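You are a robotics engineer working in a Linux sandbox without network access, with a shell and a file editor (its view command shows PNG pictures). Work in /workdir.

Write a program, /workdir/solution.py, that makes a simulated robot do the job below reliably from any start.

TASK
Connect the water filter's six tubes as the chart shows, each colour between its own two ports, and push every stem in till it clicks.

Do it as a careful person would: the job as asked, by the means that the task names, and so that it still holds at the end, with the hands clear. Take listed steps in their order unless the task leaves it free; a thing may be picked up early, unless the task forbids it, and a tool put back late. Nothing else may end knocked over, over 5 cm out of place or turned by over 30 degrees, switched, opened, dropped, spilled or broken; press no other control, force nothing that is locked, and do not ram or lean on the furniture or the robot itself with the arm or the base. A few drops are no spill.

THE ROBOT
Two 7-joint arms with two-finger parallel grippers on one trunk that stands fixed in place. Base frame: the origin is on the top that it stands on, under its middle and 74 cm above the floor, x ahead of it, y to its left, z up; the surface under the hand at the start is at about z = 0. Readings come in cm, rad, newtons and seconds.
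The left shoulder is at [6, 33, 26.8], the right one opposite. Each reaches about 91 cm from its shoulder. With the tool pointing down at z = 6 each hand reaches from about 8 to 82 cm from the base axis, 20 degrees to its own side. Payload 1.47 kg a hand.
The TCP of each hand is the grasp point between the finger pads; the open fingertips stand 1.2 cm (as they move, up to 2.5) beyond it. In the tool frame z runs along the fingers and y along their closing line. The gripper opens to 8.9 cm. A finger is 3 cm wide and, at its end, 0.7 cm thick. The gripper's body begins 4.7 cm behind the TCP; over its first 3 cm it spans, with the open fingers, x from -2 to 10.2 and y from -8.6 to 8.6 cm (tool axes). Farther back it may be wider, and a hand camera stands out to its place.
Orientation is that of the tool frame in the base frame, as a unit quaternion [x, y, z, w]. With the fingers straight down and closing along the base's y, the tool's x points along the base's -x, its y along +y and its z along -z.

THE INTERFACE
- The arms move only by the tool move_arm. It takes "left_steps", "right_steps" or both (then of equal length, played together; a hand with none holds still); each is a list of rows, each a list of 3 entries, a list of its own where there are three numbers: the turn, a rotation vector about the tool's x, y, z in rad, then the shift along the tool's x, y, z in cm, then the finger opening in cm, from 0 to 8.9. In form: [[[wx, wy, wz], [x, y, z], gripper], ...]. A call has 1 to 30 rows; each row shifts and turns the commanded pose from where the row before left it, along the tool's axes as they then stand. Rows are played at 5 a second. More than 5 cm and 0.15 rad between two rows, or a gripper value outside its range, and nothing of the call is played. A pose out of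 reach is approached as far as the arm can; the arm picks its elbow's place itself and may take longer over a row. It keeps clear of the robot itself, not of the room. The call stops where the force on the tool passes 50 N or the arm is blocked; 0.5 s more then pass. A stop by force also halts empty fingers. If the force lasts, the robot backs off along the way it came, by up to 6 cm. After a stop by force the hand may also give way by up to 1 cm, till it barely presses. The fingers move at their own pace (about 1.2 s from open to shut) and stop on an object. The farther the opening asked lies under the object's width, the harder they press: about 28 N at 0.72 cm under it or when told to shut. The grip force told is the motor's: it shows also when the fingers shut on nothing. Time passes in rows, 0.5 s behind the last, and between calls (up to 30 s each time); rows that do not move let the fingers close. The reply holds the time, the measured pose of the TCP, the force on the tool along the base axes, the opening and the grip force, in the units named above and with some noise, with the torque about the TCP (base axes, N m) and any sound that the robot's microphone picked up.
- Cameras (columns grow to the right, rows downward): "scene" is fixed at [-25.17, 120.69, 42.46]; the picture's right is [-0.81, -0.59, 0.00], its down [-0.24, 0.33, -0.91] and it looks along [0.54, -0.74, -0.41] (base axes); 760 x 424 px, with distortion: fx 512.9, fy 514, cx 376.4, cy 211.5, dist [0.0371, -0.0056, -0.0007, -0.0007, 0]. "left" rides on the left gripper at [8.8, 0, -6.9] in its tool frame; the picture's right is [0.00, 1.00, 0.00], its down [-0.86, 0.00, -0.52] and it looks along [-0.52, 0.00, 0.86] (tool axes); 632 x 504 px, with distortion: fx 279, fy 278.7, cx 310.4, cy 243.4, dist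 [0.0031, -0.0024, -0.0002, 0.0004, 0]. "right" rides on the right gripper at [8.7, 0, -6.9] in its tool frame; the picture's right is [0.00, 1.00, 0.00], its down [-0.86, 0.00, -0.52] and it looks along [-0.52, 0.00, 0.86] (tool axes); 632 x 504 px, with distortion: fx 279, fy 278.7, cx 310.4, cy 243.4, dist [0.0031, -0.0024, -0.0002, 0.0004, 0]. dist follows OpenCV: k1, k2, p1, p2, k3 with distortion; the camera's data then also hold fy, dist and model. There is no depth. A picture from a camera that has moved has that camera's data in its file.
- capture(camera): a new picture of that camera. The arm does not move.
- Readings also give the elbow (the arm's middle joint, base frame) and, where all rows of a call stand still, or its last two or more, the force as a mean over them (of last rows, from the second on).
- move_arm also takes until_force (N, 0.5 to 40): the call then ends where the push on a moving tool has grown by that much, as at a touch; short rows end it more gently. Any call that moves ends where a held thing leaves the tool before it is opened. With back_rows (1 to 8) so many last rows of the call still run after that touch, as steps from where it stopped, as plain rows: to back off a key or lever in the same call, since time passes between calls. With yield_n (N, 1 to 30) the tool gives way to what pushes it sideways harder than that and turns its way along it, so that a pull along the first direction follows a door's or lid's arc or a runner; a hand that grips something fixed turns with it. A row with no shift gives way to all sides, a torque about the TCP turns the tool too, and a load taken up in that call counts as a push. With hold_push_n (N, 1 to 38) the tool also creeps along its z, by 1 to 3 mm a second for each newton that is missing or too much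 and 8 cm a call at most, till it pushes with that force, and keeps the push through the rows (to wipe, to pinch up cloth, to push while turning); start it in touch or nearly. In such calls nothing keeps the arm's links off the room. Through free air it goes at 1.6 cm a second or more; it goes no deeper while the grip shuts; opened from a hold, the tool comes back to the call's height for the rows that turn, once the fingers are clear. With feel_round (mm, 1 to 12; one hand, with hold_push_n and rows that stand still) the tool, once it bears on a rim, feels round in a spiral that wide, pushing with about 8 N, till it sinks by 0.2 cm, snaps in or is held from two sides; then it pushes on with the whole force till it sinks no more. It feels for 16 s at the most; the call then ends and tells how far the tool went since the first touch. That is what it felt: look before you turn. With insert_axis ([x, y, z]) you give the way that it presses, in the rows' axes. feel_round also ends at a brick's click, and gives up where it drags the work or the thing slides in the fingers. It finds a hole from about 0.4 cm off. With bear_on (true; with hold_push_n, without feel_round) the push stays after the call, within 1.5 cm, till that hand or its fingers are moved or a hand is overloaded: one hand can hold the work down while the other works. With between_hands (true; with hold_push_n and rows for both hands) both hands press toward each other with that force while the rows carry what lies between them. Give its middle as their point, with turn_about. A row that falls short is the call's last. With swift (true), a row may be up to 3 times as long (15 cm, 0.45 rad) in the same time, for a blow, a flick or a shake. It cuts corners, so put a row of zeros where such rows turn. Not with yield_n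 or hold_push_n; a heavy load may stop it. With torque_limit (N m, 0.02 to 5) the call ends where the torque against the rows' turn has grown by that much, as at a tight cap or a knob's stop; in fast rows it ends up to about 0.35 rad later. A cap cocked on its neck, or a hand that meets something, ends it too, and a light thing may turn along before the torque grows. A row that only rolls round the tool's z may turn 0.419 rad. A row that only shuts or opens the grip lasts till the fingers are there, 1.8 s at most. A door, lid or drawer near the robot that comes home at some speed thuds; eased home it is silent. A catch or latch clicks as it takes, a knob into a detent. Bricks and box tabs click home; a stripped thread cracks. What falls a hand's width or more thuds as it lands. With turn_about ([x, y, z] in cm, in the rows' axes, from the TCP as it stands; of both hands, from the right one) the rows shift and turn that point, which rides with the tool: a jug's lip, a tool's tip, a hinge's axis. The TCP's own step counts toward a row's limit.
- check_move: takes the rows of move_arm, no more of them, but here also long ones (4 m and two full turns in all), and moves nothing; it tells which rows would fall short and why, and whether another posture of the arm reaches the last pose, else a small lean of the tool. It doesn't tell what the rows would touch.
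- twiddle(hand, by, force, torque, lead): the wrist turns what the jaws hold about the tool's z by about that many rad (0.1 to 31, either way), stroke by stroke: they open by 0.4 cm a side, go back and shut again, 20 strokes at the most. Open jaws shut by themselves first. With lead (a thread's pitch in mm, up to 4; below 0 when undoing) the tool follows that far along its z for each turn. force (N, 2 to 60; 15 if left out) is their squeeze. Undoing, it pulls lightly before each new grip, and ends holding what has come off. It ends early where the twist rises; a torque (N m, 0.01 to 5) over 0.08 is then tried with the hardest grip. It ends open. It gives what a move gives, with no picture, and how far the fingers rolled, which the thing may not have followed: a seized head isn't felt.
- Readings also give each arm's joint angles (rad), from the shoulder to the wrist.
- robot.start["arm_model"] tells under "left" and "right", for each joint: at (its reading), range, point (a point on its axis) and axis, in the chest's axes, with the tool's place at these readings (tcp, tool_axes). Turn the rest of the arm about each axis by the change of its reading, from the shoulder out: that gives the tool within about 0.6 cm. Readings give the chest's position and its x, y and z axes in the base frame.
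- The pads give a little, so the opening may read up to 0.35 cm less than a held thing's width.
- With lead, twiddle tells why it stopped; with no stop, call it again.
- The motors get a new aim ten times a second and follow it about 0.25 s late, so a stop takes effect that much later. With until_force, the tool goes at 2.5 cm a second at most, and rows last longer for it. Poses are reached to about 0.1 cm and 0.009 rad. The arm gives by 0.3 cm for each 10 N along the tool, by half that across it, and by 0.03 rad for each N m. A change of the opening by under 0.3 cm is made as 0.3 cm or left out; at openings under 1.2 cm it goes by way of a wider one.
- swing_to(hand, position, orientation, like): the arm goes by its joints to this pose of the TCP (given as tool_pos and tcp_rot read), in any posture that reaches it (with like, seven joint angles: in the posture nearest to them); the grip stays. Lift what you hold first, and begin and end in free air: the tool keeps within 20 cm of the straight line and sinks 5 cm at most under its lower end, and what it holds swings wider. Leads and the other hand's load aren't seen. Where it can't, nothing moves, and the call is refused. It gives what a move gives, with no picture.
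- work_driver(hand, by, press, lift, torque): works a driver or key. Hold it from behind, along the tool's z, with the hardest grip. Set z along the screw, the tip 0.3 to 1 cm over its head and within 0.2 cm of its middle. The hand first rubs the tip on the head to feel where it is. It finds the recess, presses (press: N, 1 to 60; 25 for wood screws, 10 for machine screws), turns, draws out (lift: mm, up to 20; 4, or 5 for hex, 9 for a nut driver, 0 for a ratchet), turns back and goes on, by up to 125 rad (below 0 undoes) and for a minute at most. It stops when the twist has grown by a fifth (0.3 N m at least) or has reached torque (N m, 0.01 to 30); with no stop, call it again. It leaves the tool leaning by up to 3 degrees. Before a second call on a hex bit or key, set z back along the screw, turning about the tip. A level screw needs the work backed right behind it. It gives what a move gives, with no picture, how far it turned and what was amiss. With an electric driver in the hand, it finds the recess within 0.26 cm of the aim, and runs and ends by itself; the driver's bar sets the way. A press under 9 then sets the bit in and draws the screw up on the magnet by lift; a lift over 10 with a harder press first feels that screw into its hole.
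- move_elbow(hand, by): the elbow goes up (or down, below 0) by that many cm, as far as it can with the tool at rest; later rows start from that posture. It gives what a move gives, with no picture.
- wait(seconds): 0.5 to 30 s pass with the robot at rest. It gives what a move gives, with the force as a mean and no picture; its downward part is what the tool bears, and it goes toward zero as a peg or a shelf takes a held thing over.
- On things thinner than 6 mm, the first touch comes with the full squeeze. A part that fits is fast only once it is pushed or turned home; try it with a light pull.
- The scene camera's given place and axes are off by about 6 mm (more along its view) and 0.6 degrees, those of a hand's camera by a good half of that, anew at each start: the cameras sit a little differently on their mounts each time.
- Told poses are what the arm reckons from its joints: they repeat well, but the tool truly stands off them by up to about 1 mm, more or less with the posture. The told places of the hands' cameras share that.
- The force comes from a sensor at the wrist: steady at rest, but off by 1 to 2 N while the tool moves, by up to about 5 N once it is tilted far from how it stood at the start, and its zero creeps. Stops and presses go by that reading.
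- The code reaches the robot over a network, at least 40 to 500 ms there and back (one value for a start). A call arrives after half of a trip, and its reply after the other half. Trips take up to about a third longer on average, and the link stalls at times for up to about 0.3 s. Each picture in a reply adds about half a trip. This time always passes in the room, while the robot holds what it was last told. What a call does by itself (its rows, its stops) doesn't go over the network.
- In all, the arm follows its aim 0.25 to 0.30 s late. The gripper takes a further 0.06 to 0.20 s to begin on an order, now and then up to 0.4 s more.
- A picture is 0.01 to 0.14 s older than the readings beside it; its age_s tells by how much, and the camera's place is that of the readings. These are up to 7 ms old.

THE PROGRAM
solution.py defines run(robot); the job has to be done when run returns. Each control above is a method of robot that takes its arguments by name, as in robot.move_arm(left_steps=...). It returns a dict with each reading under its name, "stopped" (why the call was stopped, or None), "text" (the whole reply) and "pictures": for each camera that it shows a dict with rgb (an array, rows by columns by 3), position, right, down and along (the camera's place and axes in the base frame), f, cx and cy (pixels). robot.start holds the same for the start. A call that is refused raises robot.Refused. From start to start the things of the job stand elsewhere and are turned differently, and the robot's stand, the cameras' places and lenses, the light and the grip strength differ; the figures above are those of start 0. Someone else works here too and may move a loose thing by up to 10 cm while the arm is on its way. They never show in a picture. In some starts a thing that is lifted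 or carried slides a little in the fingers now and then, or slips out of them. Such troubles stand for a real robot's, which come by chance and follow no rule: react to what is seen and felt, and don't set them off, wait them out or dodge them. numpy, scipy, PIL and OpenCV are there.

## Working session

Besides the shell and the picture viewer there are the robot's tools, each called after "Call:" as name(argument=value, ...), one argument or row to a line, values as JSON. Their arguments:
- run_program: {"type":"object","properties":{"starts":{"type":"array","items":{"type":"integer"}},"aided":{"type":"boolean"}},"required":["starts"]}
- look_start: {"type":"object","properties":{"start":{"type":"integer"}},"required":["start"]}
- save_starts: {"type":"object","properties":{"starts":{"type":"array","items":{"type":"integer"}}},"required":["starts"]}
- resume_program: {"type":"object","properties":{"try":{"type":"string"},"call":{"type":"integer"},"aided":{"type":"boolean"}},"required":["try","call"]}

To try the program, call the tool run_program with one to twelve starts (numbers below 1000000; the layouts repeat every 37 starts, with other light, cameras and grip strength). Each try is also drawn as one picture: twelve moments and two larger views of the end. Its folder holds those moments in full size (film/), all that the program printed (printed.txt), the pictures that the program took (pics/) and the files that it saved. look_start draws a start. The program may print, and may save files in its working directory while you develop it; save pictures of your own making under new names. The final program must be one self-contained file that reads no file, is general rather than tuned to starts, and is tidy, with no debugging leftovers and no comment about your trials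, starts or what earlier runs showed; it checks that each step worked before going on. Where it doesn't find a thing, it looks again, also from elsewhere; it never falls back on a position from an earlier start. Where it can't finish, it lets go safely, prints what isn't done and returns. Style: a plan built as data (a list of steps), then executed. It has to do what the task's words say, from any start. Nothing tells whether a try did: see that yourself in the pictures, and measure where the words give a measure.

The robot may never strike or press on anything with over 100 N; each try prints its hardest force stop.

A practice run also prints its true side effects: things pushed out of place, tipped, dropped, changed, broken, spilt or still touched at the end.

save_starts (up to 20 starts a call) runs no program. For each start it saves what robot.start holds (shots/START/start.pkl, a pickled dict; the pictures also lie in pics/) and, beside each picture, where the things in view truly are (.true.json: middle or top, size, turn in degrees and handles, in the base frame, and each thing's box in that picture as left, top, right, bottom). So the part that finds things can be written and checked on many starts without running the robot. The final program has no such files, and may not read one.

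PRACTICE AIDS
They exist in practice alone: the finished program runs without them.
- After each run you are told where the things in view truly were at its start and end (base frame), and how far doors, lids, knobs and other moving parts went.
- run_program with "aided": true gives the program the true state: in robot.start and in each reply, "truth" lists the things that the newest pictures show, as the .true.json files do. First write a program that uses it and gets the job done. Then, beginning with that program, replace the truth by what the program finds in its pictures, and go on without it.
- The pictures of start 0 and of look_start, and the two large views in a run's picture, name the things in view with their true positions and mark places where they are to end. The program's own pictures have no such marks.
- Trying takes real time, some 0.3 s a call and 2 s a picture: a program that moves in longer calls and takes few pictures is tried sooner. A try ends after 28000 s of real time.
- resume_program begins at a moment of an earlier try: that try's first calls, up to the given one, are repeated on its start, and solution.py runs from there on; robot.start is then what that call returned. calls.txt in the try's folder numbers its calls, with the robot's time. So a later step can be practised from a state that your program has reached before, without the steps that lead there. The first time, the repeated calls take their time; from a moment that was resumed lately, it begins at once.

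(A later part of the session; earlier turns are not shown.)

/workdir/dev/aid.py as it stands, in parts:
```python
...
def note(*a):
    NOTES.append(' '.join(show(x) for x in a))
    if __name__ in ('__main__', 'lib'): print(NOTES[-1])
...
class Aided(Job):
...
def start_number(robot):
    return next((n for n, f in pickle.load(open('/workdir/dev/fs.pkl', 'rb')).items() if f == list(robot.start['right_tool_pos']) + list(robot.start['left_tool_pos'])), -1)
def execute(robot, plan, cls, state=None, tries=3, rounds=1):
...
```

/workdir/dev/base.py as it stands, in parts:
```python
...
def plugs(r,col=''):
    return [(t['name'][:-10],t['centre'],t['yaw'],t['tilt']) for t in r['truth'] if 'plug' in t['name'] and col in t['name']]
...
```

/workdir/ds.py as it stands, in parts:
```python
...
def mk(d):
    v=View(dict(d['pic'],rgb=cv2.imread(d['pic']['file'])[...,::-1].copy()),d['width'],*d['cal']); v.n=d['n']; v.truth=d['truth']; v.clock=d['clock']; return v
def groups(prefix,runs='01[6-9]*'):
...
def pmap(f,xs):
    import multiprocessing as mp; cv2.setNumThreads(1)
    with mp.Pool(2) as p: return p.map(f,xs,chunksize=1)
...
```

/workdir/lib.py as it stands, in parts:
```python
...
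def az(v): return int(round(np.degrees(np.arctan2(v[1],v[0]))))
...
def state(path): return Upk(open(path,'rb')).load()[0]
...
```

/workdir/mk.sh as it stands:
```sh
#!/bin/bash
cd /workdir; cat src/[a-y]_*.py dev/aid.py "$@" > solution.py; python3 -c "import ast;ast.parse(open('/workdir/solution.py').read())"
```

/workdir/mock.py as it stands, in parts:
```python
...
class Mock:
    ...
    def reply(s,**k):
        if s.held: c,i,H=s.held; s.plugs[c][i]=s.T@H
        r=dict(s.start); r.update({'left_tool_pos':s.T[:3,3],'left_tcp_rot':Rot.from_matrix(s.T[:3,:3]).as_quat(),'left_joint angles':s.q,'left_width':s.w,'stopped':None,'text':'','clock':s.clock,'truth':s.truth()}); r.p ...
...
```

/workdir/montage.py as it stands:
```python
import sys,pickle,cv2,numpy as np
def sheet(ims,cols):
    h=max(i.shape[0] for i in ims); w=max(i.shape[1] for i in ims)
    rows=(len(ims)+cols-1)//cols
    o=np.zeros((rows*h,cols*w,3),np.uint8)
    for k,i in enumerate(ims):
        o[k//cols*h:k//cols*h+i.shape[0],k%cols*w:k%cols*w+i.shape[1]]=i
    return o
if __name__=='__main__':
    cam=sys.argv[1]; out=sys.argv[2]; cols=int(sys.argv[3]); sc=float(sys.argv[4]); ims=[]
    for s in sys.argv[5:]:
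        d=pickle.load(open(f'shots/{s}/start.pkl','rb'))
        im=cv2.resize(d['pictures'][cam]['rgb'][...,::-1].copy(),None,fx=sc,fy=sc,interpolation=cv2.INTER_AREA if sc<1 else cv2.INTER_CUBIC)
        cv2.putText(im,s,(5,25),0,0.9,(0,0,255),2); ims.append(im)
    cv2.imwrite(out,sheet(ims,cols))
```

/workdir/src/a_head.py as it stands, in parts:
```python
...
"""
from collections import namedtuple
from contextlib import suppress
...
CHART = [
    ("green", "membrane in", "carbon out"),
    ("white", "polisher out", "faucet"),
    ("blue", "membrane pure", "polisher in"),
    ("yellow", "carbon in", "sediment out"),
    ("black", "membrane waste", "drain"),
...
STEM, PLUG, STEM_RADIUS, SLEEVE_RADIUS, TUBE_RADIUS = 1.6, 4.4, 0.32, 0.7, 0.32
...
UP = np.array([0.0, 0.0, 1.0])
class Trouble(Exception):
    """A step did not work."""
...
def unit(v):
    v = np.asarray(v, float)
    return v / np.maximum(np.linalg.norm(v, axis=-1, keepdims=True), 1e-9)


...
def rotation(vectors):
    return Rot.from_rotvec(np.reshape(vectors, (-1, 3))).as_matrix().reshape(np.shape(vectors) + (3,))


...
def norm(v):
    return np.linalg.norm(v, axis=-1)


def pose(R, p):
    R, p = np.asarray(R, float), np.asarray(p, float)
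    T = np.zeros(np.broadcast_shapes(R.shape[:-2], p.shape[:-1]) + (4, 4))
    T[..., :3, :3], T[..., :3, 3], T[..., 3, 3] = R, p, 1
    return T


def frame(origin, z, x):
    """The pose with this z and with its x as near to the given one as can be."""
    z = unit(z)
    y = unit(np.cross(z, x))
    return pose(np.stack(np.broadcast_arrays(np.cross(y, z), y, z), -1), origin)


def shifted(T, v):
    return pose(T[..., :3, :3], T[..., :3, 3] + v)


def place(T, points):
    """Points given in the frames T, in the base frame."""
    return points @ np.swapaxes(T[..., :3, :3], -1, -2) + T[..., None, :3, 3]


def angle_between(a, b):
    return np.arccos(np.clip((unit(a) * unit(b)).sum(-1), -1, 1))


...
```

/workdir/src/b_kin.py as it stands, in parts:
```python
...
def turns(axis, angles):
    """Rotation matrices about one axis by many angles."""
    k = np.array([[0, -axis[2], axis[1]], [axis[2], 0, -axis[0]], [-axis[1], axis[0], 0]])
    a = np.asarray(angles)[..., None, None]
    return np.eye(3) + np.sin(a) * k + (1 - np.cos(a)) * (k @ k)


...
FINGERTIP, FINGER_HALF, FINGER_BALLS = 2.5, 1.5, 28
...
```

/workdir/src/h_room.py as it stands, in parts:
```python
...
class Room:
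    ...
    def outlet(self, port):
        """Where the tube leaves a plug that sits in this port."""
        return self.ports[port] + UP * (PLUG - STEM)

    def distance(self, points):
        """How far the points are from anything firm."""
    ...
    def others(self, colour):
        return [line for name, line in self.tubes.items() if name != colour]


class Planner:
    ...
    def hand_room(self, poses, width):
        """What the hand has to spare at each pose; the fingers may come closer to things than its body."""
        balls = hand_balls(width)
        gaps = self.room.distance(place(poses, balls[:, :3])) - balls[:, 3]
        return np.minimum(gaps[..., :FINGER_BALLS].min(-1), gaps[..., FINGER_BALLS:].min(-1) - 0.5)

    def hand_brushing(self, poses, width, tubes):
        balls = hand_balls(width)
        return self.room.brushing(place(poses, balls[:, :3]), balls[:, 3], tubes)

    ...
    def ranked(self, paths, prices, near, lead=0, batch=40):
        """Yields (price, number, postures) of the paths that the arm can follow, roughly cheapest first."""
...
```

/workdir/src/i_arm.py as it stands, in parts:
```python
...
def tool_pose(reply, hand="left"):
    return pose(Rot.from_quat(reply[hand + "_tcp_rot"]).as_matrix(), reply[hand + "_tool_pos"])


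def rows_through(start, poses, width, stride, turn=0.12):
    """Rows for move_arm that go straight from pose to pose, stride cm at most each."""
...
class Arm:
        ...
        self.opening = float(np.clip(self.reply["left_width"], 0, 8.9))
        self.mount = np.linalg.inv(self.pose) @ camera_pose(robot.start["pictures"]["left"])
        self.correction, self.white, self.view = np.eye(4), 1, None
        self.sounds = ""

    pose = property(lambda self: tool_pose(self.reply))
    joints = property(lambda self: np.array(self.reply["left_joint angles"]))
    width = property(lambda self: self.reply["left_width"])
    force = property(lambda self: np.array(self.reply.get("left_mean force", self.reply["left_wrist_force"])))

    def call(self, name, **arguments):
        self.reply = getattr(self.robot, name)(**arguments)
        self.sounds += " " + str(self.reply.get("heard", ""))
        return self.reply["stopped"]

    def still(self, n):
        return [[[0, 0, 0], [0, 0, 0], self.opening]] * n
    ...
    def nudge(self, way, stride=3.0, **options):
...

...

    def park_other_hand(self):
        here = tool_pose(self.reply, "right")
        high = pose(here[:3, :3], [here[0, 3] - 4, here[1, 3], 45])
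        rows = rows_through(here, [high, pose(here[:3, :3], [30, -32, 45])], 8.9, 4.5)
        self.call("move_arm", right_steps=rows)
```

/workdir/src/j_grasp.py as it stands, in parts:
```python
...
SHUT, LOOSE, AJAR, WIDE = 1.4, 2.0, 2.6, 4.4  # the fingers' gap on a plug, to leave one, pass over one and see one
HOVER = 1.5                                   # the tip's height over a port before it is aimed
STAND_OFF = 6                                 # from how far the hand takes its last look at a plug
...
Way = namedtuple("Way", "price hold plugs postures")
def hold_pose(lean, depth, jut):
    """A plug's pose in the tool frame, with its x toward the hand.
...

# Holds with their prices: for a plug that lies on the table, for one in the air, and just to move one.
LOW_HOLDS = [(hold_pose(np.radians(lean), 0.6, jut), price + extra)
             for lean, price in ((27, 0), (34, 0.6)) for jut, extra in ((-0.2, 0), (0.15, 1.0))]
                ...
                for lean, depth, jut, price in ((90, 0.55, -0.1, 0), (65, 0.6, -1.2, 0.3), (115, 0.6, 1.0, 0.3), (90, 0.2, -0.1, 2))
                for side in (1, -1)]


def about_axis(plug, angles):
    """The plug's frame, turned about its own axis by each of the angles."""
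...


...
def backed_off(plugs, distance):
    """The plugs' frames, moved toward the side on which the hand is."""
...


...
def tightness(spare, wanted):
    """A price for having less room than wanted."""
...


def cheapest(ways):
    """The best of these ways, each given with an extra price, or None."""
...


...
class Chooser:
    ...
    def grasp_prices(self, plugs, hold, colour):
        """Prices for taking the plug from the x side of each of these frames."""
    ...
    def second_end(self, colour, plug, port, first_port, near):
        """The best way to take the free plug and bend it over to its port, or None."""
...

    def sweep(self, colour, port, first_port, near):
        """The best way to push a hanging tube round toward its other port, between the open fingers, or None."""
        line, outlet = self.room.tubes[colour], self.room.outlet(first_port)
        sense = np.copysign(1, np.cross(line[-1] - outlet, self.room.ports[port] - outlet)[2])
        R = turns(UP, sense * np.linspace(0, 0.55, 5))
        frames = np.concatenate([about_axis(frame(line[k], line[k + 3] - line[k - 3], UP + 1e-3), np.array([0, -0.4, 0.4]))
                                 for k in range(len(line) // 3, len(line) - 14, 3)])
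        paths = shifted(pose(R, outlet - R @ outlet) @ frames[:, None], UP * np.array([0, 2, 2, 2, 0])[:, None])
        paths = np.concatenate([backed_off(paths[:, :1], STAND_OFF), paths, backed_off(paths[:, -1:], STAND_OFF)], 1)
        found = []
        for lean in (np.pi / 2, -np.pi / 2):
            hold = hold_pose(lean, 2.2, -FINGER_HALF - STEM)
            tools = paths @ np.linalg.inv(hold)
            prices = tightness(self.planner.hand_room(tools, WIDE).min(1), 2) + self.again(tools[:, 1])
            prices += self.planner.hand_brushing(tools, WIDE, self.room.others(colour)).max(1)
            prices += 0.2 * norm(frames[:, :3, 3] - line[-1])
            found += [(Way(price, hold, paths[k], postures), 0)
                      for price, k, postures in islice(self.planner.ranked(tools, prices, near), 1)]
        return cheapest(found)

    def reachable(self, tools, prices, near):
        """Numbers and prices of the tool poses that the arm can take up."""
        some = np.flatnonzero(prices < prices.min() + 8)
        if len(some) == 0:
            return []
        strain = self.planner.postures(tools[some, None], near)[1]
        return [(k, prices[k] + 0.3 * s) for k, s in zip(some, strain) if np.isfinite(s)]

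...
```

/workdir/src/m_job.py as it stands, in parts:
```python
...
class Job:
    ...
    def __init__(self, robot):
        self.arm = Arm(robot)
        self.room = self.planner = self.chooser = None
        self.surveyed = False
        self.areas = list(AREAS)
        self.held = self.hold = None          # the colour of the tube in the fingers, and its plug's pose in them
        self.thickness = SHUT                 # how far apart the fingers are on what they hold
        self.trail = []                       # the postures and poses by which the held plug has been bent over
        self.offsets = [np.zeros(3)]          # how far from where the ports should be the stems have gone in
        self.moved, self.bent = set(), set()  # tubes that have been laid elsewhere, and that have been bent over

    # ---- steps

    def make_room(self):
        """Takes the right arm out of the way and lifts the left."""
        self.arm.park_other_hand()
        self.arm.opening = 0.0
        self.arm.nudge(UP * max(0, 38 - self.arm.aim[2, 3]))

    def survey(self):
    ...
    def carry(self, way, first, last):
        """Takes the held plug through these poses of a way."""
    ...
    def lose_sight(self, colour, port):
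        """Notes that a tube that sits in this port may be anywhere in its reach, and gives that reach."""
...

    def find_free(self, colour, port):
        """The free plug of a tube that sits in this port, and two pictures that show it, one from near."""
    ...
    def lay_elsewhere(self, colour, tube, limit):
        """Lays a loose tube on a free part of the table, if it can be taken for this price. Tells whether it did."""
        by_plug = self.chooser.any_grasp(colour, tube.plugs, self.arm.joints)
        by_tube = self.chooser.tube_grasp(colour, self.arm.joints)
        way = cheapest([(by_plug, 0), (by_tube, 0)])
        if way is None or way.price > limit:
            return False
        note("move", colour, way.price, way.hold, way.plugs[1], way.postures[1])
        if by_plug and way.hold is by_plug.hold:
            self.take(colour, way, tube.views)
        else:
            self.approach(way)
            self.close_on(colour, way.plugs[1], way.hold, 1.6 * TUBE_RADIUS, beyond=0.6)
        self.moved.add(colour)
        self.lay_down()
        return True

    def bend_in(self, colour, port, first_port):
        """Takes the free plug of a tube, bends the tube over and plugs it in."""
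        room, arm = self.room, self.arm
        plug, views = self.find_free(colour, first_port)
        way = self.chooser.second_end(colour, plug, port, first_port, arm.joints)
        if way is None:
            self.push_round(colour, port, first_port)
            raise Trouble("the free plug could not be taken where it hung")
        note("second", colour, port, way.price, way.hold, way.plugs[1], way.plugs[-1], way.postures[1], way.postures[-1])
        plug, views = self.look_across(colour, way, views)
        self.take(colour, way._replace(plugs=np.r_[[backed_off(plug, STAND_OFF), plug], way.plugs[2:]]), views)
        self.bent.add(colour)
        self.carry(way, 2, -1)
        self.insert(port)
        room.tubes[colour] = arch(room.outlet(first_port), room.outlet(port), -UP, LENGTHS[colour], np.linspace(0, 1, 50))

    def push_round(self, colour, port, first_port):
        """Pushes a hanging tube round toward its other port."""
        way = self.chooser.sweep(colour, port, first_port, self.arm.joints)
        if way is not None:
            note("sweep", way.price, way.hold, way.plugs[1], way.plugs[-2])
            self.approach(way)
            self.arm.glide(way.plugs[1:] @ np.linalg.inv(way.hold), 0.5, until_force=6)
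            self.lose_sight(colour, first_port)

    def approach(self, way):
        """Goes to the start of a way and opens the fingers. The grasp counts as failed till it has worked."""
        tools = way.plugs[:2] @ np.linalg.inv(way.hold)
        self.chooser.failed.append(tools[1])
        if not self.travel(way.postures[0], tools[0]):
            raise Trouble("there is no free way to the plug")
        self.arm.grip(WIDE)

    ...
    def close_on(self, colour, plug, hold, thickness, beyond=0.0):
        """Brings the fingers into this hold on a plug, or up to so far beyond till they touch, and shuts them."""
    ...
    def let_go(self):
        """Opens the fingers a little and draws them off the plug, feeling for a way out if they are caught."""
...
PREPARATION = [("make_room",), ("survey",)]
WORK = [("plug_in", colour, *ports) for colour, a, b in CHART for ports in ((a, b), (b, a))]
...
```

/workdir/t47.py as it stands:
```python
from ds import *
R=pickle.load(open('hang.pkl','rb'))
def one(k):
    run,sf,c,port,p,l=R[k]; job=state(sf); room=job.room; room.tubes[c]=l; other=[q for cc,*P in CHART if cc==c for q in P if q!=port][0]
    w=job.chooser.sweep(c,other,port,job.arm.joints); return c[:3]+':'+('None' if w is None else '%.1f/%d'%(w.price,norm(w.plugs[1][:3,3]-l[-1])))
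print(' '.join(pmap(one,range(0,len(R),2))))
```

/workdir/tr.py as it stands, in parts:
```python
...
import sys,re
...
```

```bash
cd /workdir && python3 tr.py 020_start30 "black drain" | cut -c1-210 | grep -v "free black" | head -50; grep -n "^first black" -A0 runs/020_start30/notes.txt | cut -c1-330
```

```text
== plug_in black drain membrane waste at call 533 clock 938.10 real 2526.79
sweep 5.32 <[-0. 0. 0.3] z az180 pol90 x az-180> <[32.61 42.42 15.27] z az-145 pol94 x az-65> <[35.76 39.31 15.27] z az-113 pol94 x az-33>
TROUBLE 553 the free plug could not be taken where it hung
== plug_in black drain membrane waste at call 554 clock 995.30 real 2719.12
second black drain 20.58 <[2. 0. 4.9] z az0 pol32 x az0> <[18.92 35.93 5.48] z az-163 pol139 x az130> <[37.07 27.65 4.73] z az141 pol180 x az150>
 across <[19.72 36.42 5.59] z az-158 pol135 x az131> 0.55 drift 0.01 0.61
 last look <[18.97 35.13 6.4 ] z az-151 pol127 x az132> 0.61 0.61 [0.49 0.28 0.56] moved [0.04 0.4 0.14]
TROUBLE 578 there is no room for the fingers
== plug_in black drain membrane waste at call 579 clock 1048.70 real 2905.63
sweep 5.54 <[0. 0. 0.3] z az0 pol90 x az0> <[32.64 42.32 15.32] z az-144 pol93 x az-63> <[35.84 39.25 15.32] z az-113 pol93 x az-31>
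TROUBLE 595 the free plug could not be taken where it hung
== plug_in black drain membrane waste at call 596 clock 1092.60 real 3038.33
sweep 5.51 <[-0. 0. 0.3] z az180 pol90 x az-180> <[33.74 43.25 15.16] z az-145 pol86 x az35> <[36.29 40.61 15.16] z az-113 pol86 x az67>
TROUBLE 611 the free plug could not be taken where it hung
== plug_in black drain membrane waste at call 750 clock 1371.10 real 3921.71
sweep 5.42 <[-0. 0. 0.3] z az180 pol90 x az-180> <[30.51 40.83 14.72] z az-147 pol102 x az-85> <[34.8 36.86 14.72] z az-116 pol102 x az-54>
TROUBLE 763 the free plug could not be taken where it hung
== plug_in black drain membrane waste at call 764 clock 1415.90 real 4054.88
sweep 5.68 <[0. 0. 0.3] z az0 pol90 x az0> <[32.51 42.06 15.11] z az-145 pol90 x az174> <[35.86 38.95 15.11] z az-113 pol90 x az-154>
TROUBLE 779 the free plug could not be taken where it hung
== plug_in black drain membrane waste at call 780 clock 1467.70 real 4198.09
sweep 5.83 <[0. 0. 0.3] z az0 pol90 x az0> <[30.19 40.6 14.61] z az-148 pol109 x az-96> <[34.65 36.5 14.61] z az-116 pol109 x az-65>
TROUBLE 796 the free plug could not be taken where it hung
== plug_in black drain membrane waste at call 797 clock 1509.80 real 4306.51
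sweep 5.82 <[-0. 0. 0.3] z az180 pol90 x az-180> <[33.73 43.14 14.99] z az-145 pol84 x az112> <[36.34 40.51 14.99] z az-114 pol84 x az144>
TROUBLE 813 the free plug could not be taken where it hung
244:first black membrane waste 0.85 1.96 <[0.29 0.   4.69] z az0 pol26 x az0> <[ 4.87 82.95  0.7 ] z az173 pol90 x az83> <[39.69 46.45  4.73] z az-180 pol180 x az75> [-0.96  0.76 -0.17  1.85 -0.95  1.26  2.56] [-0.03  0.2  -0.57  2.25  0.45  1.14  0.42]
```

View /workdir/runs/020_start30/film.png

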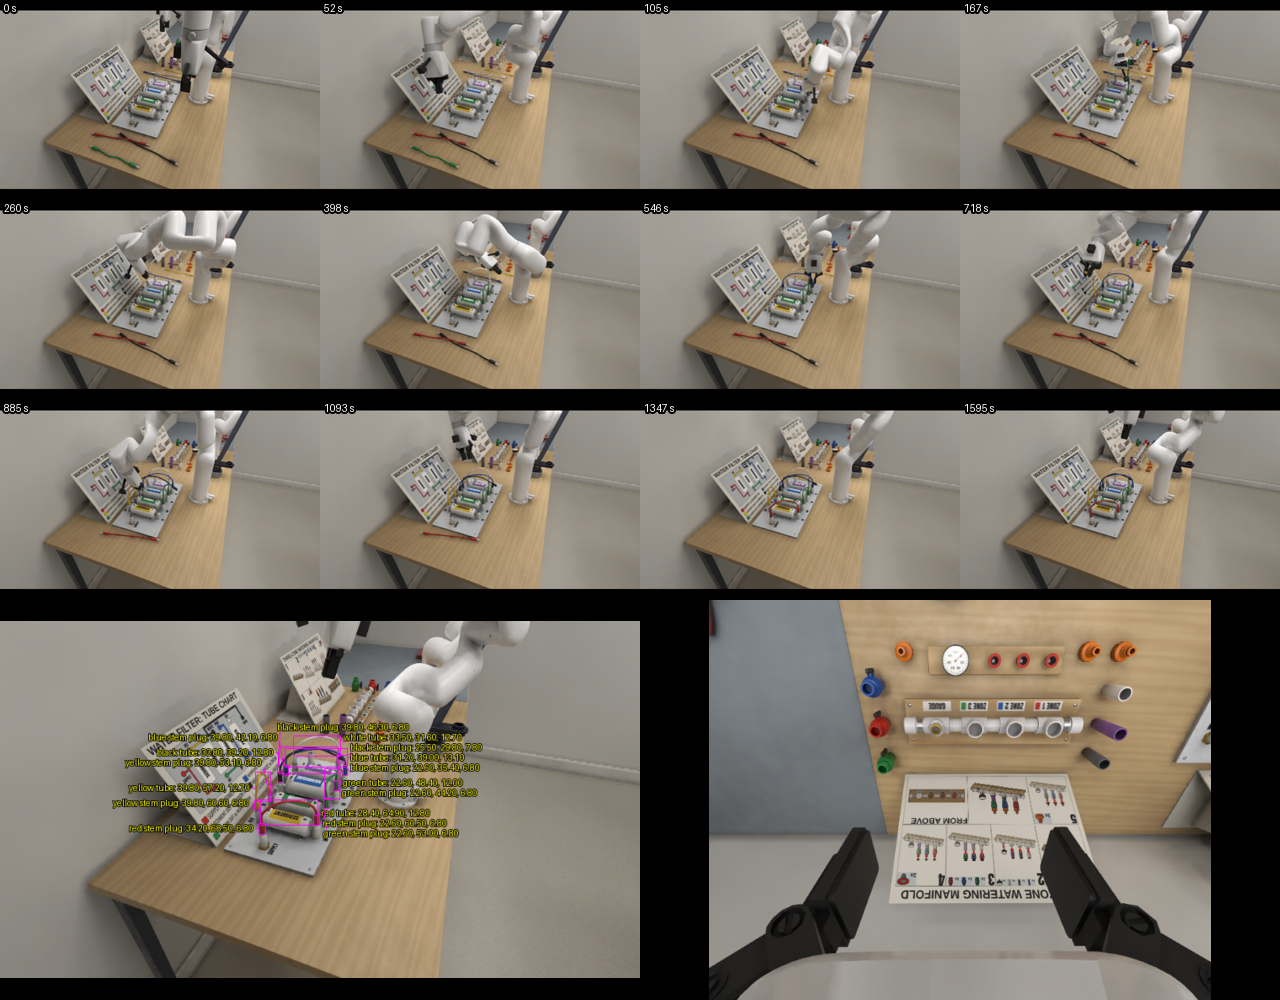

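```bash
cd /workdir && export OMP_NUM_THREADS=1 OPENBLAS_NUM_THREADS=1; cat > t48.py <<'EOF'
from ds import *
import re
for run in sorted(glob.glob('runs/020_*')):
    t=open(run+'/notes.txt').read().split('\n'); out=[]
    for i,l in enumerate(t):
        if l.startswith('sweep'):
            b=[x for x in t[:i] if x.startswith('  free')][-1]; a=[x for x in t[i:] if x.startswith('  free')]
            nxt=[x for x in t[i:] if x.startswith('    [find_free')]
            j=t.index(nxt[0],i) if nxt else None
            f=lambda x: re.sub(r'\s+',' ',x[7:x.index(']')+1])
            out.append('%s -> %s %s'%(f(b),f(t[j-1]) if j else '', t[i+1][:60] if t[i+1].startswith('swept') else ''))
    if out: print(run[-2:],*out,sep='\n   ')
L=log('020_start30')
for e in L:
    if e[0] in (553,595,611,763): print(e[0],e[1],e[3]['stopped'],e[3]['left_tool_pos'],e[3]['left_wrist_force'])
G=groups('find_free black','020_start30'); V=[mk(g['views'][-1]) for g in G[:2]]+[mk(G[0]['views'][-2]),mk(G[2]['views'][-1])]
cv2.imwrite('v/a.png',sheet([v.rgb[...,::-1].copy() for v in V],2))
EOF
python3 t48.py
```

```text
19
   blue <[22.11 26.39 6.92] -> blue <[19.28 29.95 6.79] swept None
   black <[34.5 23.64 7.02] -> black <[43.98 23.26 6.45] swept None
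20
   blue <[27.37 20.96 10.68] -> blue <[23.4 24.66 7.21] swept stopped in row 30 (left hand): the force on the tool c
   black <[34.84 22.8 7.82] -> black <[34.76 22.9 7.69] swept None
22
   blue <[25.84 21.73 11.44] -> blue <[24.84 22.66 11.2 ] swept None
   black <[35.05 23.06 7.64] -> black <[45.73 23.71 6.73] swept None
23
   blue <[29.32 20.41 8.87] -> blue <[23.88 24.69 6.39] swept stopped in row 12 (left hand): the force on the tool c
   black <[34.93 22.94 7.21] -> black <[34.88 22.96 7.24] swept None
25
   white <[23.42 25.62 23.23] -> white <[23.24 26.04 22.59] swept None
   blue <[23.72 24.35 7.49] -> blue <[23.13 25.08 6.99] swept None
26
   white <[23.48 26.08 23.35] -> white <[23.45 25.5 22.9 ] swept None
   blue <[23.14 25.82 7.65] -> blue <[20.22 30.34 6.75] swept None
30
   black <[18.79 35.02 6.83] -> black <[18.92 35.93 5.48] 
   black <[18.81 35.8 5.7 ] -> black <[18.69 35.17 6.39] 
   black <[18.69 35.17 6.39] -> red <[27.24 42.84 22.19] 
   black <[18.4 34.89 6.9 ] -> black <[18.74 35.43 6.28] 
   black <[18.74 35.43 6.28] -> black <[18.65 35. 6.73] 
   black <[18.65 35. 6.73] -> black <[18.63 35.02 6.7 ] 
   black <[18.63 35.02 6.7 ] ->  
553 move_arm None [37.8, 38.04, 21.11] [-0.2, -0.2, -0.9]
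595 move_arm None [37.97, 37.92, 21.19] [-0.3, -0.4, -0.5]
611 move_arm None [36.45, 40.96, 21.47] [-0.5, 0.3, -0.8]
763 move_arm None [36.4, 34.58, 20.45] [-0.5, 0.0, -0.6]
```

View /workdir/v/a.png

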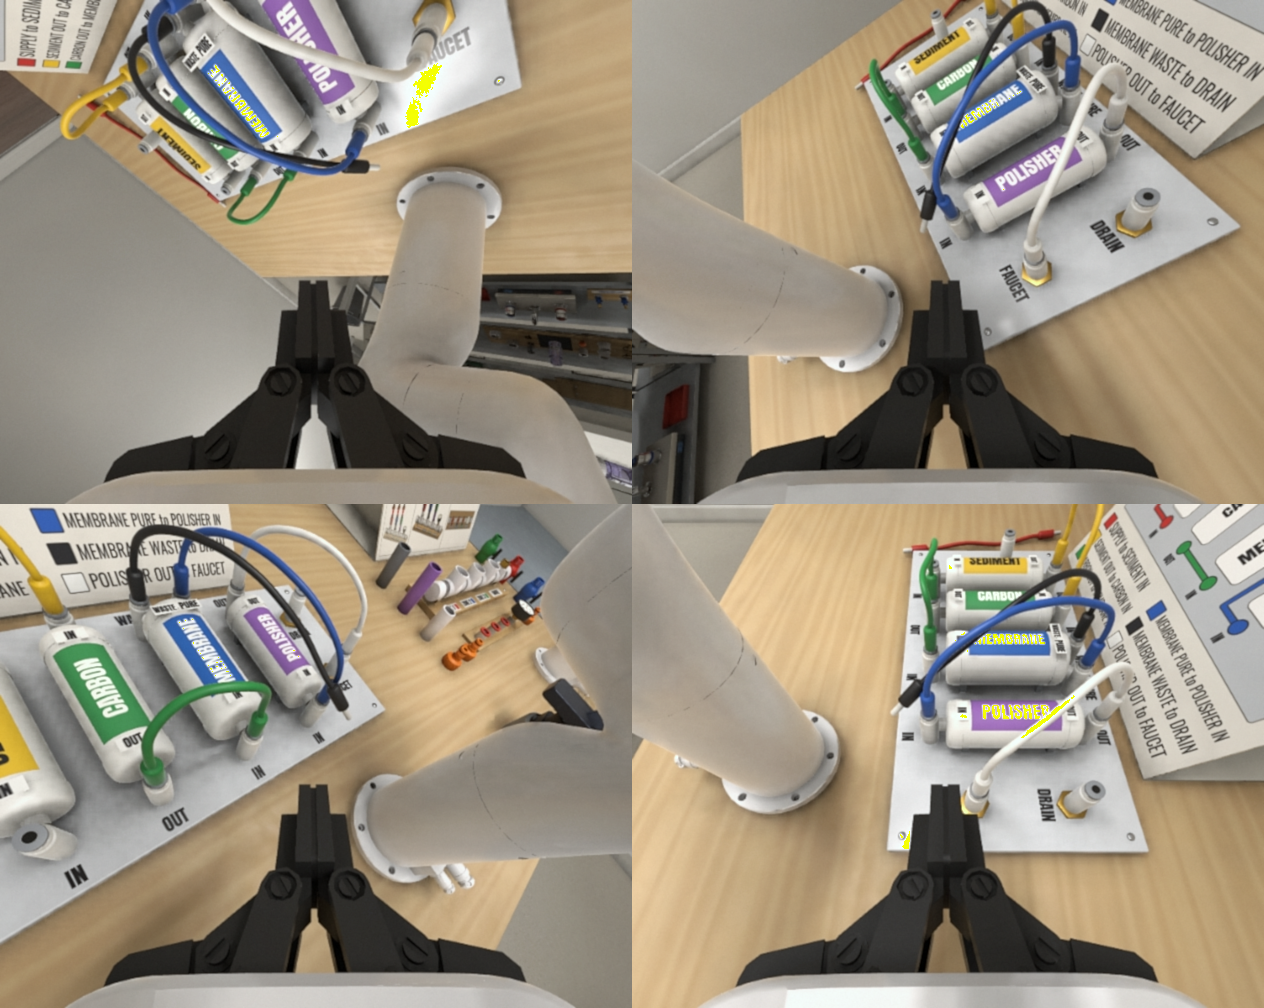

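```bash
cd /workdir && export OMP_NUM_THREADS=1 OPENBLAS_NUM_THREADS=1; cat > t49.py <<'EOF'
from ds import *
import lib
R=pickle.load(open('hang.pkl','rb'))
SF={'black':'runs/020_start30/state533.pkl','blue':'runs/018_start14/state268.pkl'}
def one(a):
    c,k,deg=a; run,sf,c,port,p,l=R[k]; job=state(SF[c]); room=job.room; o=room.outlet(port); d=deg-az(p[:3,3]-l[0])
    T=pose(rotation(np.radians(d)*UP),np.zeros(3)); T[:3,3]=o-T[:3,:3]@l[0]
    p=T@p; l=place(T,l); room.tubes[c]=l
    body=p[:3,3]-p[:3,2]*np.linspace(0,4.4,5)[:,None]
    if (room.distance(body)<np.array([.3,.3,.68,.68,.68])).any() or room.distance(l[12:]).min()<.3: return '%d:x'%deg
    other=[q for cc,*P in CHART if cc==c for q in P if q!=port][0]; job.chooser.failed=[]; lib.note=lambda *a:None
    way=job.chooser.second_end(c,p,other,port,job.arm.joints)
    return '%d:%s'%(deg,None if way is None else round(float(way.price)))
if __name__=='__main__':
    for c,port,degs in (('black','membrane waste',list(range(-160,-100,3))+list(range(-100,200,15))),('blue','membrane pure',list(range(-160,-110,3))+list(range(-110,200,15)))):
        k=[k for k,r in enumerate(R) if r[2]==c and r[3]==port and 6.3<r[4][2,3]<7.2][0]
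        print(c,' '.join(pmap(one,[(c,k,d) for d in degs])))
EOF
time python3 t49.py
```

```text
black -160:None -157:6 -154:None -151:x -148:x -145:x -142:8 -139:7 -136:5 -133:7 -130:4 -127:x -124:x -121:x -118:2 -115:1 -112:1 -109:1 -106:1 -103:1 -100:1 -85:1 -70:1 -55:x -40:x -25:x -10:x 5:x 20:x 35:x 50:x 65:x 80:5 95:None 110:4 125:3 140:3 155:2 170:3 185:3
blue -160:6 -157:7 -154:7 -151:7 -148:6 -145:7 -142:7 -139:10 -136:15 -133:x -130:x -127:7 -124:5 -121:5 -118:5 -115:5 -112:5 -110:5 -95:5 -80:6 -65:7 -50:x -35:x -20:x -5:x 10:x 25:x 40:x 55:x 70:7 85:7 100:6 115:7 130:7 145:x 160:14 175:5 190:5
real	2m11.495s
user	3m58.594s
sys	0m14.989s
```

```bash
cd /workdir && export OMP_NUM_THREADS=1 OPENBLAS_NUM_THREADS=1; grep -H "^second" runs/01[678]_*/notes.txt runs/020_*/notes.txt | awk '{for(i=1;i<=NF;i++) if ($i ~ /^[0-9]+\.[0-9]+$/) {if ($i>9) print $1,$2,$i; break}}' | sed 's/runs.//;s/.notes.txt:second//' | tr '\n' ';'; python3 - <<'EOF'
from ds import *
R=pickle.load(open('hang.pkl','rb'))
for run,sf,c,port,p,l in R:
    if c in('blue','black'):
        job=state(sf); big={k:len(v) for k,v in job.room.tubes.items() if k!=c and len(v)>100}
        if big: print(run,c,big,sorted(job.room.filled))
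EOF
```

```text
016_start1 blue 22.31;016_start1 black 20.57;016_start2 black 9.85;016_start2 red 16.77;016_start21 blue 23.53;016_start21 black 16.35;017_start2 blue 14.19;017_start2 black 12.80;017_start24 blue 10.29;018_start31 blue 9.31;020_start20 blue 11.30;020_start25 blue 9.76;020_start27 blue 9.33;020_start29 red 26.50;020_start30 black 20.58;020_start30 red 19.19;020_start34 blue 11.44;016_start1 blue {'white': 1260} ['carbon out', 'faucet', 'membrane in', 'membrane pure']
016_start21 blue {'white': 1260} ['carbon out', 'faucet', 'membrane in', 'membrane pure']
017_start21 blue {'green': 1260} ['carbon out', 'faucet', 'membrane pure', 'polisher out']
016_start0 black {'yellow': 1260} ['carbon in', 'carbon out', 'drain', 'membrane in', 'membrane pure', 'polisher in', 'polisher out']
016_start1 black {'white': 1260} ['carbon in', 'carbon out', 'drain', 'faucet', 'membrane in', 'membrane pure', 'polisher in', 'sediment out']
016_start2 black {'yellow': 1260} ['carbon in', 'carbon out', 'drain', 'faucet', 'membrane in', 'membrane pure', 'polisher in', 'polisher out']
016_start21 black {'yellow': 1260, 'white': 1260} ['carbon in', 'carbon out', 'drain', 'faucet', 'membrane in', 'membrane pure', 'polisher in']
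017_start2 black {'white': 1260} ['carbon in', 'carbon out', 'membrane in', 'membrane pure', 'membrane waste', 'polisher in', 'polisher out']
017_start21 black {'green': 1260} ['carbon in', 'carbon out', 'faucet', 'membrane pure', 'membrane waste', 'polisher in', 'polisher out', 'sediment out']
```

```bash
cd /workdir && export OMP_NUM_THREADS=1 OPENBLAS_NUM_THREADS=1 && python3 - <<'EOF'
import re
p='src/j_grasp.py'; s=open(p).read()
a=s.index('    def sweep(self'); b=s.index('    def reachable(self')
s=s[:a]+'''    def swing_round(self, colour, port, first_port, near):
        """The best way to take a hanging tube and lift it over the others, round toward its other port, or None."""
        line, outlet = self.room.tubes[colour], self.room.outlet(first_port)
        now, wanted = (unit((point - outlet) * [1, 1, 0]) for point in (line[-1], self.room.ports[port]))
        angle = np.copysign(np.clip(angle_between(now, wanted), 0.5, 1.1), np.cross(now, wanted)[2])
        angles = angle * np.array([0, 0, 0, 1 / 3, 2 / 3, 1, 1, 1])
        R = turns(UP, angles) @ turns(np.cross(now, UP), [0, 0.25, 0.5, 0.5, 0.5, 0.5, 0.25, 0])
        frames = np.concatenate([about_axis(frame(line[k], line[k + 3] - line[k - 3], UP + 1e-3), np.linspace(-1.2, 1.2, 7))
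                                 for k in range(len(line) // 3, len(line) - 14, 3)])
        paths = pose(R, outlet - R @ outlet) @ frames[:, None] @ about_axis(np.eye(4), -angles)
        paths = np.concatenate([backed_off(paths[:, :1], STAND_OFF), paths], 1)
        found = []
        for hold in TUBE_HOLDS:
            tools = paths @ np.linalg.inv(hold)
            prices = self.grasp_prices(frames, hold, colour) + 0.25 * norm(frames[:, :3, 3] - line[-1])
            prices += tightness(self.planner.hand_room(tools[:, 2:], LOOSE).min(1), 2)
            prices += self.planner.hand_brushing(tools[:, 2:], LOOSE, self.room.others(colour)).max(1)
            found += [(Way(price, hold, paths[k], postures), 0)
                      for price, k, postures in islice(self.planner.ranked(tools, prices, near, lead=1), 1)]
        return cheapest(found)

'''+s[b:]
s=s.replace('''                for side in (1, -1)]

''','''                for side in (1, -1)]
TUBE_HOLDS = [hold_pose(np.radians(lean), 1.3, -FINGER_HALF - STEM) for lean in (90, -90, 60, -60, 120, -120)]

''')
s=s.replace("# Holds with their prices: for a plug that lies on the table, for one in the air, and just to move one.",
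"# Holds with their prices: for a plug that lies on the table, for one in the air, and just to move one.\n# The last ones are for a point of a tube in the air.")
open(p,'w').write(s)
p='src/m_job.py'; s=open(p).read()
s=s.replace('''        if way is None:
            self.push_round(colour, port, first_port)
            raise Trouble("the free plug could not be taken where it hung")
''','''        self.tries[colour] += 1
        if way is None or (way.price > 9 and self.tries[colour] % 2 == 0):
            self.swing_round(colour, port, first_port)
            raise Trouble("the free plug could not be taken where it hung")
''')
a=s.index('    def push_round(self'); b=s.index('    def approach(self')
s=s[:a]+'''    def swing_round(self, colour, port, first_port):
        """Lifts a hanging tube round toward its other port and lets it hang there."""
        way = self.chooser.swing_round(colour, port, first_port, self.arm.joints)
        if way is not None:
            note("swing", way.price, way.hold, way.plugs[1], way.plugs[-1], way.postures[1], way.postures[-1])
            self.approach(way)
            self.close_on(colour, way.plugs[1], way.hold, SHUT_ON_TUBE)
            self.carry(way, 2, None)
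            self.let_go()
            self.lose_sight(colour, first_port)

'''+s[b:]
s=s.replace("way.hold, 1.6 * TUBE_RADIUS, beyond=0.6)","way.hold, SHUT_ON_TUBE, beyond=0.6)")
s=s.replace('''        self.moved, self.bent = set(), set()  # tubes that have been laid elsewhere, and that have been bent over
''','''        self.moved, self.bent = set(), set()  # tubes that have been laid elsewhere, and that have been bent over
        self.tries = Counter()                # how often a way to take each tube's free plug has been sought
''')
s=s.replace('''        """Takes the right arm out of the way and lifts the left."""
        self.arm.park_other_hand()
        self.arm.opening = 0.0
        self.arm.nudge(UP * max(0, 38 - self.arm.aim[2, 3]))
''','''        """Lifts the left hand and its elbow, and takes the right arm out of the way."""
        arm = self.arm
        arm.opening = 0.0
        arm.nudge(UP * max(0, 38 - arm.aim[2, 3]))
        with suppress(arm.robot.Refused):
            arm.call("move_elbow", hand="left", by=20)
        if not arm.park_other_hand():
            raise Trouble("the right hand is still in the way")
''')
open(p,'w').write(s)
p='src/j_grasp.py'; s=open(p).read()
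s=s.replace('''HOVER = 1.5   ''','''SHUT_ON_TUBE = 0.51                           # and their gap on a bare tube
HOVER = 1.5   ''')
open(p,'w').write(s)
p='src/a_head.py'; s=open(p).read()
s=s.replace("from collections import namedtuple","from collections import Counter, namedtuple")
open(p,'w').write(s)
p='src/i_arm.py'; s=open(p).read()
a=s.index('    def park_other_hand')
s=s[:a]+'''    def park_other_hand(self):
        """Takes the right hand up and off to its own side. Tells whether it got there."""
        here, goal = tool_pose(self.reply, "right"), np.array([30, -32, 45])
        high = shifted(here, [-4, -4, max(0, 40 - here[2, 3])])
        self.call("move_arm", right_steps=rows_through(here, [high, pose(here[:3, :3], goal)], 8.9, 4.5))
        return norm(self.reply["right_tool_pos"] - goal) < 4


'''
open(p,'w').write(s)
EOF
sed -i 's/job.chooser.sweep(/job.chooser.swing_round(/; s/norm(w.plugs\[1\]\[:3,3\]-l\[-1\])))/norm(w.plugs[1][:3,3]-l[-1]))+"L%d"%lean(w.hold))/' t47.py; python3 t47.py; python3 - <<'EOF'
from lib import *
for l in (90,-90,60,-60,120,-120):
    h=hold_pose(np.radians(l),1.3,-FINGER_HALF-STEM); print(l,h[:3,3],h[:3,2],h[:3,0])
EOF
```

```text
blu:5.1/8L-60 blu:2.2/4L-60 blu:14.4/16L-60 blu:4.4/16L-60 blu:4.4/16L-60 blu:3.6/11L-60 blu:3.2/8L-60 blu:2.5/5L-60 blu:4.6/16L-60 blu:2.9/7L-60 blu:4.0/14L-60 blu:3.0/6L-60 blu:2.9/7L-60 blu:3.2/10L-60 blu:3.1/8L-60 bla:17.4/5L-60 bla:3.8/9L-60 bla:2.2/6L-60 bla:4.6/16L-60 bla:2.3/6L60 bla:3.2/11L-60 bla:3.6/6L60 bla:5.7/11L-60 bla:4.1/15L60 bla:4.1/7L-60 bla:4.3/16L60 bla:4.2/14L-60 red:1.5/5L-90 red:1.6/5L-60 red:1.8/6L60 red:1.7/6L-60 red:1.7/6L90 red:1.9/6L120 red:1.6/5L-60 red:1.7/5L90 red:1.7/6L60 red:1.6/5L-60 red:1.6/6L-60 red:1.6/5L-60 red:1.5/5L-90 red:1.6/5L-60 red:1.6/5L90 whi:2.1/6L-60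 whi:1.7/6L-60 whi:2.0/6L-60 whi:2.0/6L-60 whi:1.9/5L-60 whi:1.7/5L-90 whi:1.3/4L-90 whi:1.6/5L-90 whi:2.0/6L-60 whi:1.7/5L-90 whi:1.9/6L-90 whi:3.2/11L-60 whi:1.4/5L-60 whi:1.6/5L-90 whi:1.7/6L-120 whi:1.6/5L-60 whi:1.7/6L-90 whi:1.8/6L-90
90 [0.  0.  1.2] [1. 0. 0.] [ 0.  0. -1.]
-90 [-0.   0.   1.2] [-1.  0.  0.] [-0. -0. -1.]
60 [0.1  0.   1.92] [0.87 0.   0.5 ] [ 0.5   0.   -0.87]
-60 [-0.1   0.    1.92] [-0.87  0.    0.5 ] [-0.5  -0.   -0.87]
120 [-0.45 -0.    2.12] [ 0.87  0.   -0.5 ] [-0.5   0.   -0.87]
-120 [0.45 0.   2.12] [-0.87  0.   -0.5 ] [ 0.5  -0.   -0.87]
```

Call:
save_starts(
  starts=[48,66,85,103,40,41,42,43,44,45,46,47,49,50,51,52,53,54,55,56],
)

```text
shots/48: start.pkl, pics/000_scene.true.json, pics/000_right.true.json, pics/000_left.true.json
shots/66: start.pkl, pics/000_scene.true.json, pics/000_right.true.json, pics/000_left.true.json
shots/85: start.pkl, pics/000_scene.true.json, pics/000_right.true.json, pics/000_left.true.json
shots/103: start.pkl, pics/000_scene.true.json, pics/000_right.true.json, pics/000_left.true.json
shots/40: start.pkl, pics/000_scene.true.json, pics/000_right.true.json, pics/000_left.true.json
shots/41: start.pkl, pics/000_scene.true.json, pics/000_right.true.json, pics/000_left.true.json
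shots/42: start.pkl, pics/000_scene.true.json, pics/000_right.true.json, pics/000_left.true.json
shots/43: start.pkl, pics/000_scene.true.json, pics/000_right.true.json, pics/000_left.true.json
shots/44: start.pkl, pics/000_scene.true.json, pics/000_right.true.json, pics/000_left.true.json
shots/45: start.pkl, pics/000_scene.true.json, pics/000_right.true.json, pics/000_left.true.json
shots/46: start.pkl, pics/000_scene.true.json, pics/000_right.true.json, pics/000_left.true.json
shots/47: start.pkl, pics/000_scene.true.json, pics/000_right.true.json, pics/000_left.true.json
shots/49: start.pkl, pics/000_scene.true.json, pics/000_right.true.json, pics/000_left.true.json
shots/50: start.pkl, pics/000_scene.true.json, pics/000_right.true.json, pics/000_left.true.json
shots/51: start.pkl, pics/000_scene.true.json, pics/000_right.true.json, pics/000_left.true.json
shots/52: start.pkl, pics/000_scene.true.json, pics/000_right.true.json, pics/000_left.true.json
shots/53: start.pkl, pics/000_scene.true.json, pics/000_right.true.json, pics/000_left.true.json
shots/54: start.pkl, pics/000_scene.true.json, pics/000_right.true.json, pics/000_left.true.json
shots/55: start.pkl, pics/000_scene.true.json, pics/000_right.true.json, pics/000_left.true.json
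shots/56: start.pkl, pics/000_scene.true.json, pics/000_right.true.json, pics/000_left.true.json
```

```bash
cd /workdir && python3 - <<'EOF'
import pickle,numpy as np
np.set_printoptions(precision=0,suppress=True,linewidth=200)
for s in [11,48,85,29,66,103,3,40,4,41,5,42,6,43,7,44,8,45,9,46,10,47,12,49,13,50]:
    st=pickle.load(open(f'shots/{s}/start.pkl','rb'))
    print(s,*[np.array(st[k]) for k in ('right_tool_pos','left_tool_pos','left_elbow')],np.array(st['pictures']['scene']['position']),round(st['pictures']['left']['f']), st['pictures']['left']['rgb'].shape[:2])
EOF
```

```text
11 [39.  3. 36.] [37. 56. 38.] [ 4. 29. 56.] [-14. 137.  40.] 279 (504, 632)
48 [39.  4. 35.] [ 7. 73. 31.] [ 6. 30. 56.] [ -5. 142.  36.] 279 (504, 632)
85 [51.  4. 27.] [43. 45. 37.] [ 5. 27. 56.] [-27. 126.  52.] 279 (504, 632)
29 [39.  6. 30.] [36. 41. 36.] [15.  9. 43.] [  1.  53. 112.] 279 (504, 632)
66 [46.  8. 29.] [ 7. 73. 33.] [ 6. 30. 56.] [  2.  59. 112.] 279 (504, 632)
103 [39.  6. 29.] [ 7. 73. 30.] [ 6. 30. 56.] [  3.  61. 112.] 279 (504, 632)
3 [46.  1. 31.] [ 7. 73. 36.] [ 6. 31. 56.] [-15. 138.  35.] 279 (504, 632)
40 [46.  1. 33.] [ 7. 73. 30.] [ 6. 30. 56.] [-17. 137.  39.] 279 (504, 632)
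4 [32.  5. 37.] [ 7. 73. 37.] [ 6. 31. 57.] [-18. 123.  44.] 279 (504, 632)
41 [46.  2. 27.] [35. 53. 36.] [ 2. 27. 56.] [-28. 114.  48.] 279 (504, 632)
5 [49.  4. 30.] [ 7. 73. 35.] [ 6. 30. 56.] [  6.  69. 111.] 279 (504, 632)
42 [46.  1. 35.] [ 7. 73. 29.] [ 6. 30. 56.] [ -3. 135.  43.] 279 (504, 632)
6 [32.  5. 38.] [ 7. 73. 35.] [ 6. 30. 57.] [  2.  66. 110.] 279 (504, 632)
43 [32.  3. 37.] [ 7. 73. 36.] [ 6. 31. 57.] [ -7. 133.  34.] 279 (504, 632)
7 [39.  3. 32.] [ 7. 73. 38.] [ 6. 31. 56.] [-19. 123.  37.] 279 (504, 632)
44 [46.  8. 27.] [ 7. 73. 34.] [ 6. 30. 56.] [  2.  53. 109.] 279 (504, 632)
8 [39.  4. 36.] [ 7. 73. 28.] [ 6. 31. 56.] [-22. 128.  37.] 279 (504, 632)
45 [39.  4. 36.] [ 7. 73. 38.] [ 6. 31. 56.] [-20. 128.  43.] 279 (504, 632)
9 [46.  1. 32.] [ 7. 73. 38.] [ 6. 31. 56.] [-10. 129.  49.] 279 (504, 632)
46 [39.  4. 34.] [ 7. 73. 37.] [ 6. 31. 56.] [-10. 133.  35.] 279 (504, 632)
10 [39.  7. 32.] [ 7. 73. 28.] [ 6. 30. 56.] [-27. 119.  45.] 279 (504, 632)
47 [46.  2. 34.] [ 7. 73. 29.] [ 6. 31. 56.] [-29. 153.  59.] 279 (504, 632)
12 [46.  1. 29.] [ 7. 73. 31.] [ 6. 30. 56.] [-30. 117.  37.] 279 (504, 632)
49 [46.  1. 34.] [ 7. 73. 34.] [ 6. 30. 57.] [  1. 134.  33.] 279 (504, 632)
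13 [32.  4. 37.] [ 7. 73. 30.] [ 6. 30. 56.] [  6.  50. 115.] 279 (504, 632)
50 [46.  8. 27.] [ 7. 73. 37.] [ 6. 31. 57.] [ -1. 139.  41.] 279 (504, 632)
```

```bash
cd /workdir && cat > dev/r7.py <<'EOF'
class Dev(Aided):
    forced = ('blue', 'black')
    def bend_in(s, colour, port, first_port):
        if colour in s.forced:
            s.forced = tuple(c for c in s.forced if c != colour); s.find_free(colour, first_port)
            s.swing_round(colour, 'membrane in' if colour == 'black' else port, first_port); note('swept', s.arm.reply['stopped'])
            raise Trouble('forced')
        Aided.bend_in(s, colour, port, first_port)
def run(robot):
    execute(robot, PREPARATION + [step for step in WORK if step[1:2] in (('white',), ('blue',), ('black',))], Dev, tries=7, rounds=1)
EOF
./mk.sh dev/r7.py
```

```text
(no output)
```

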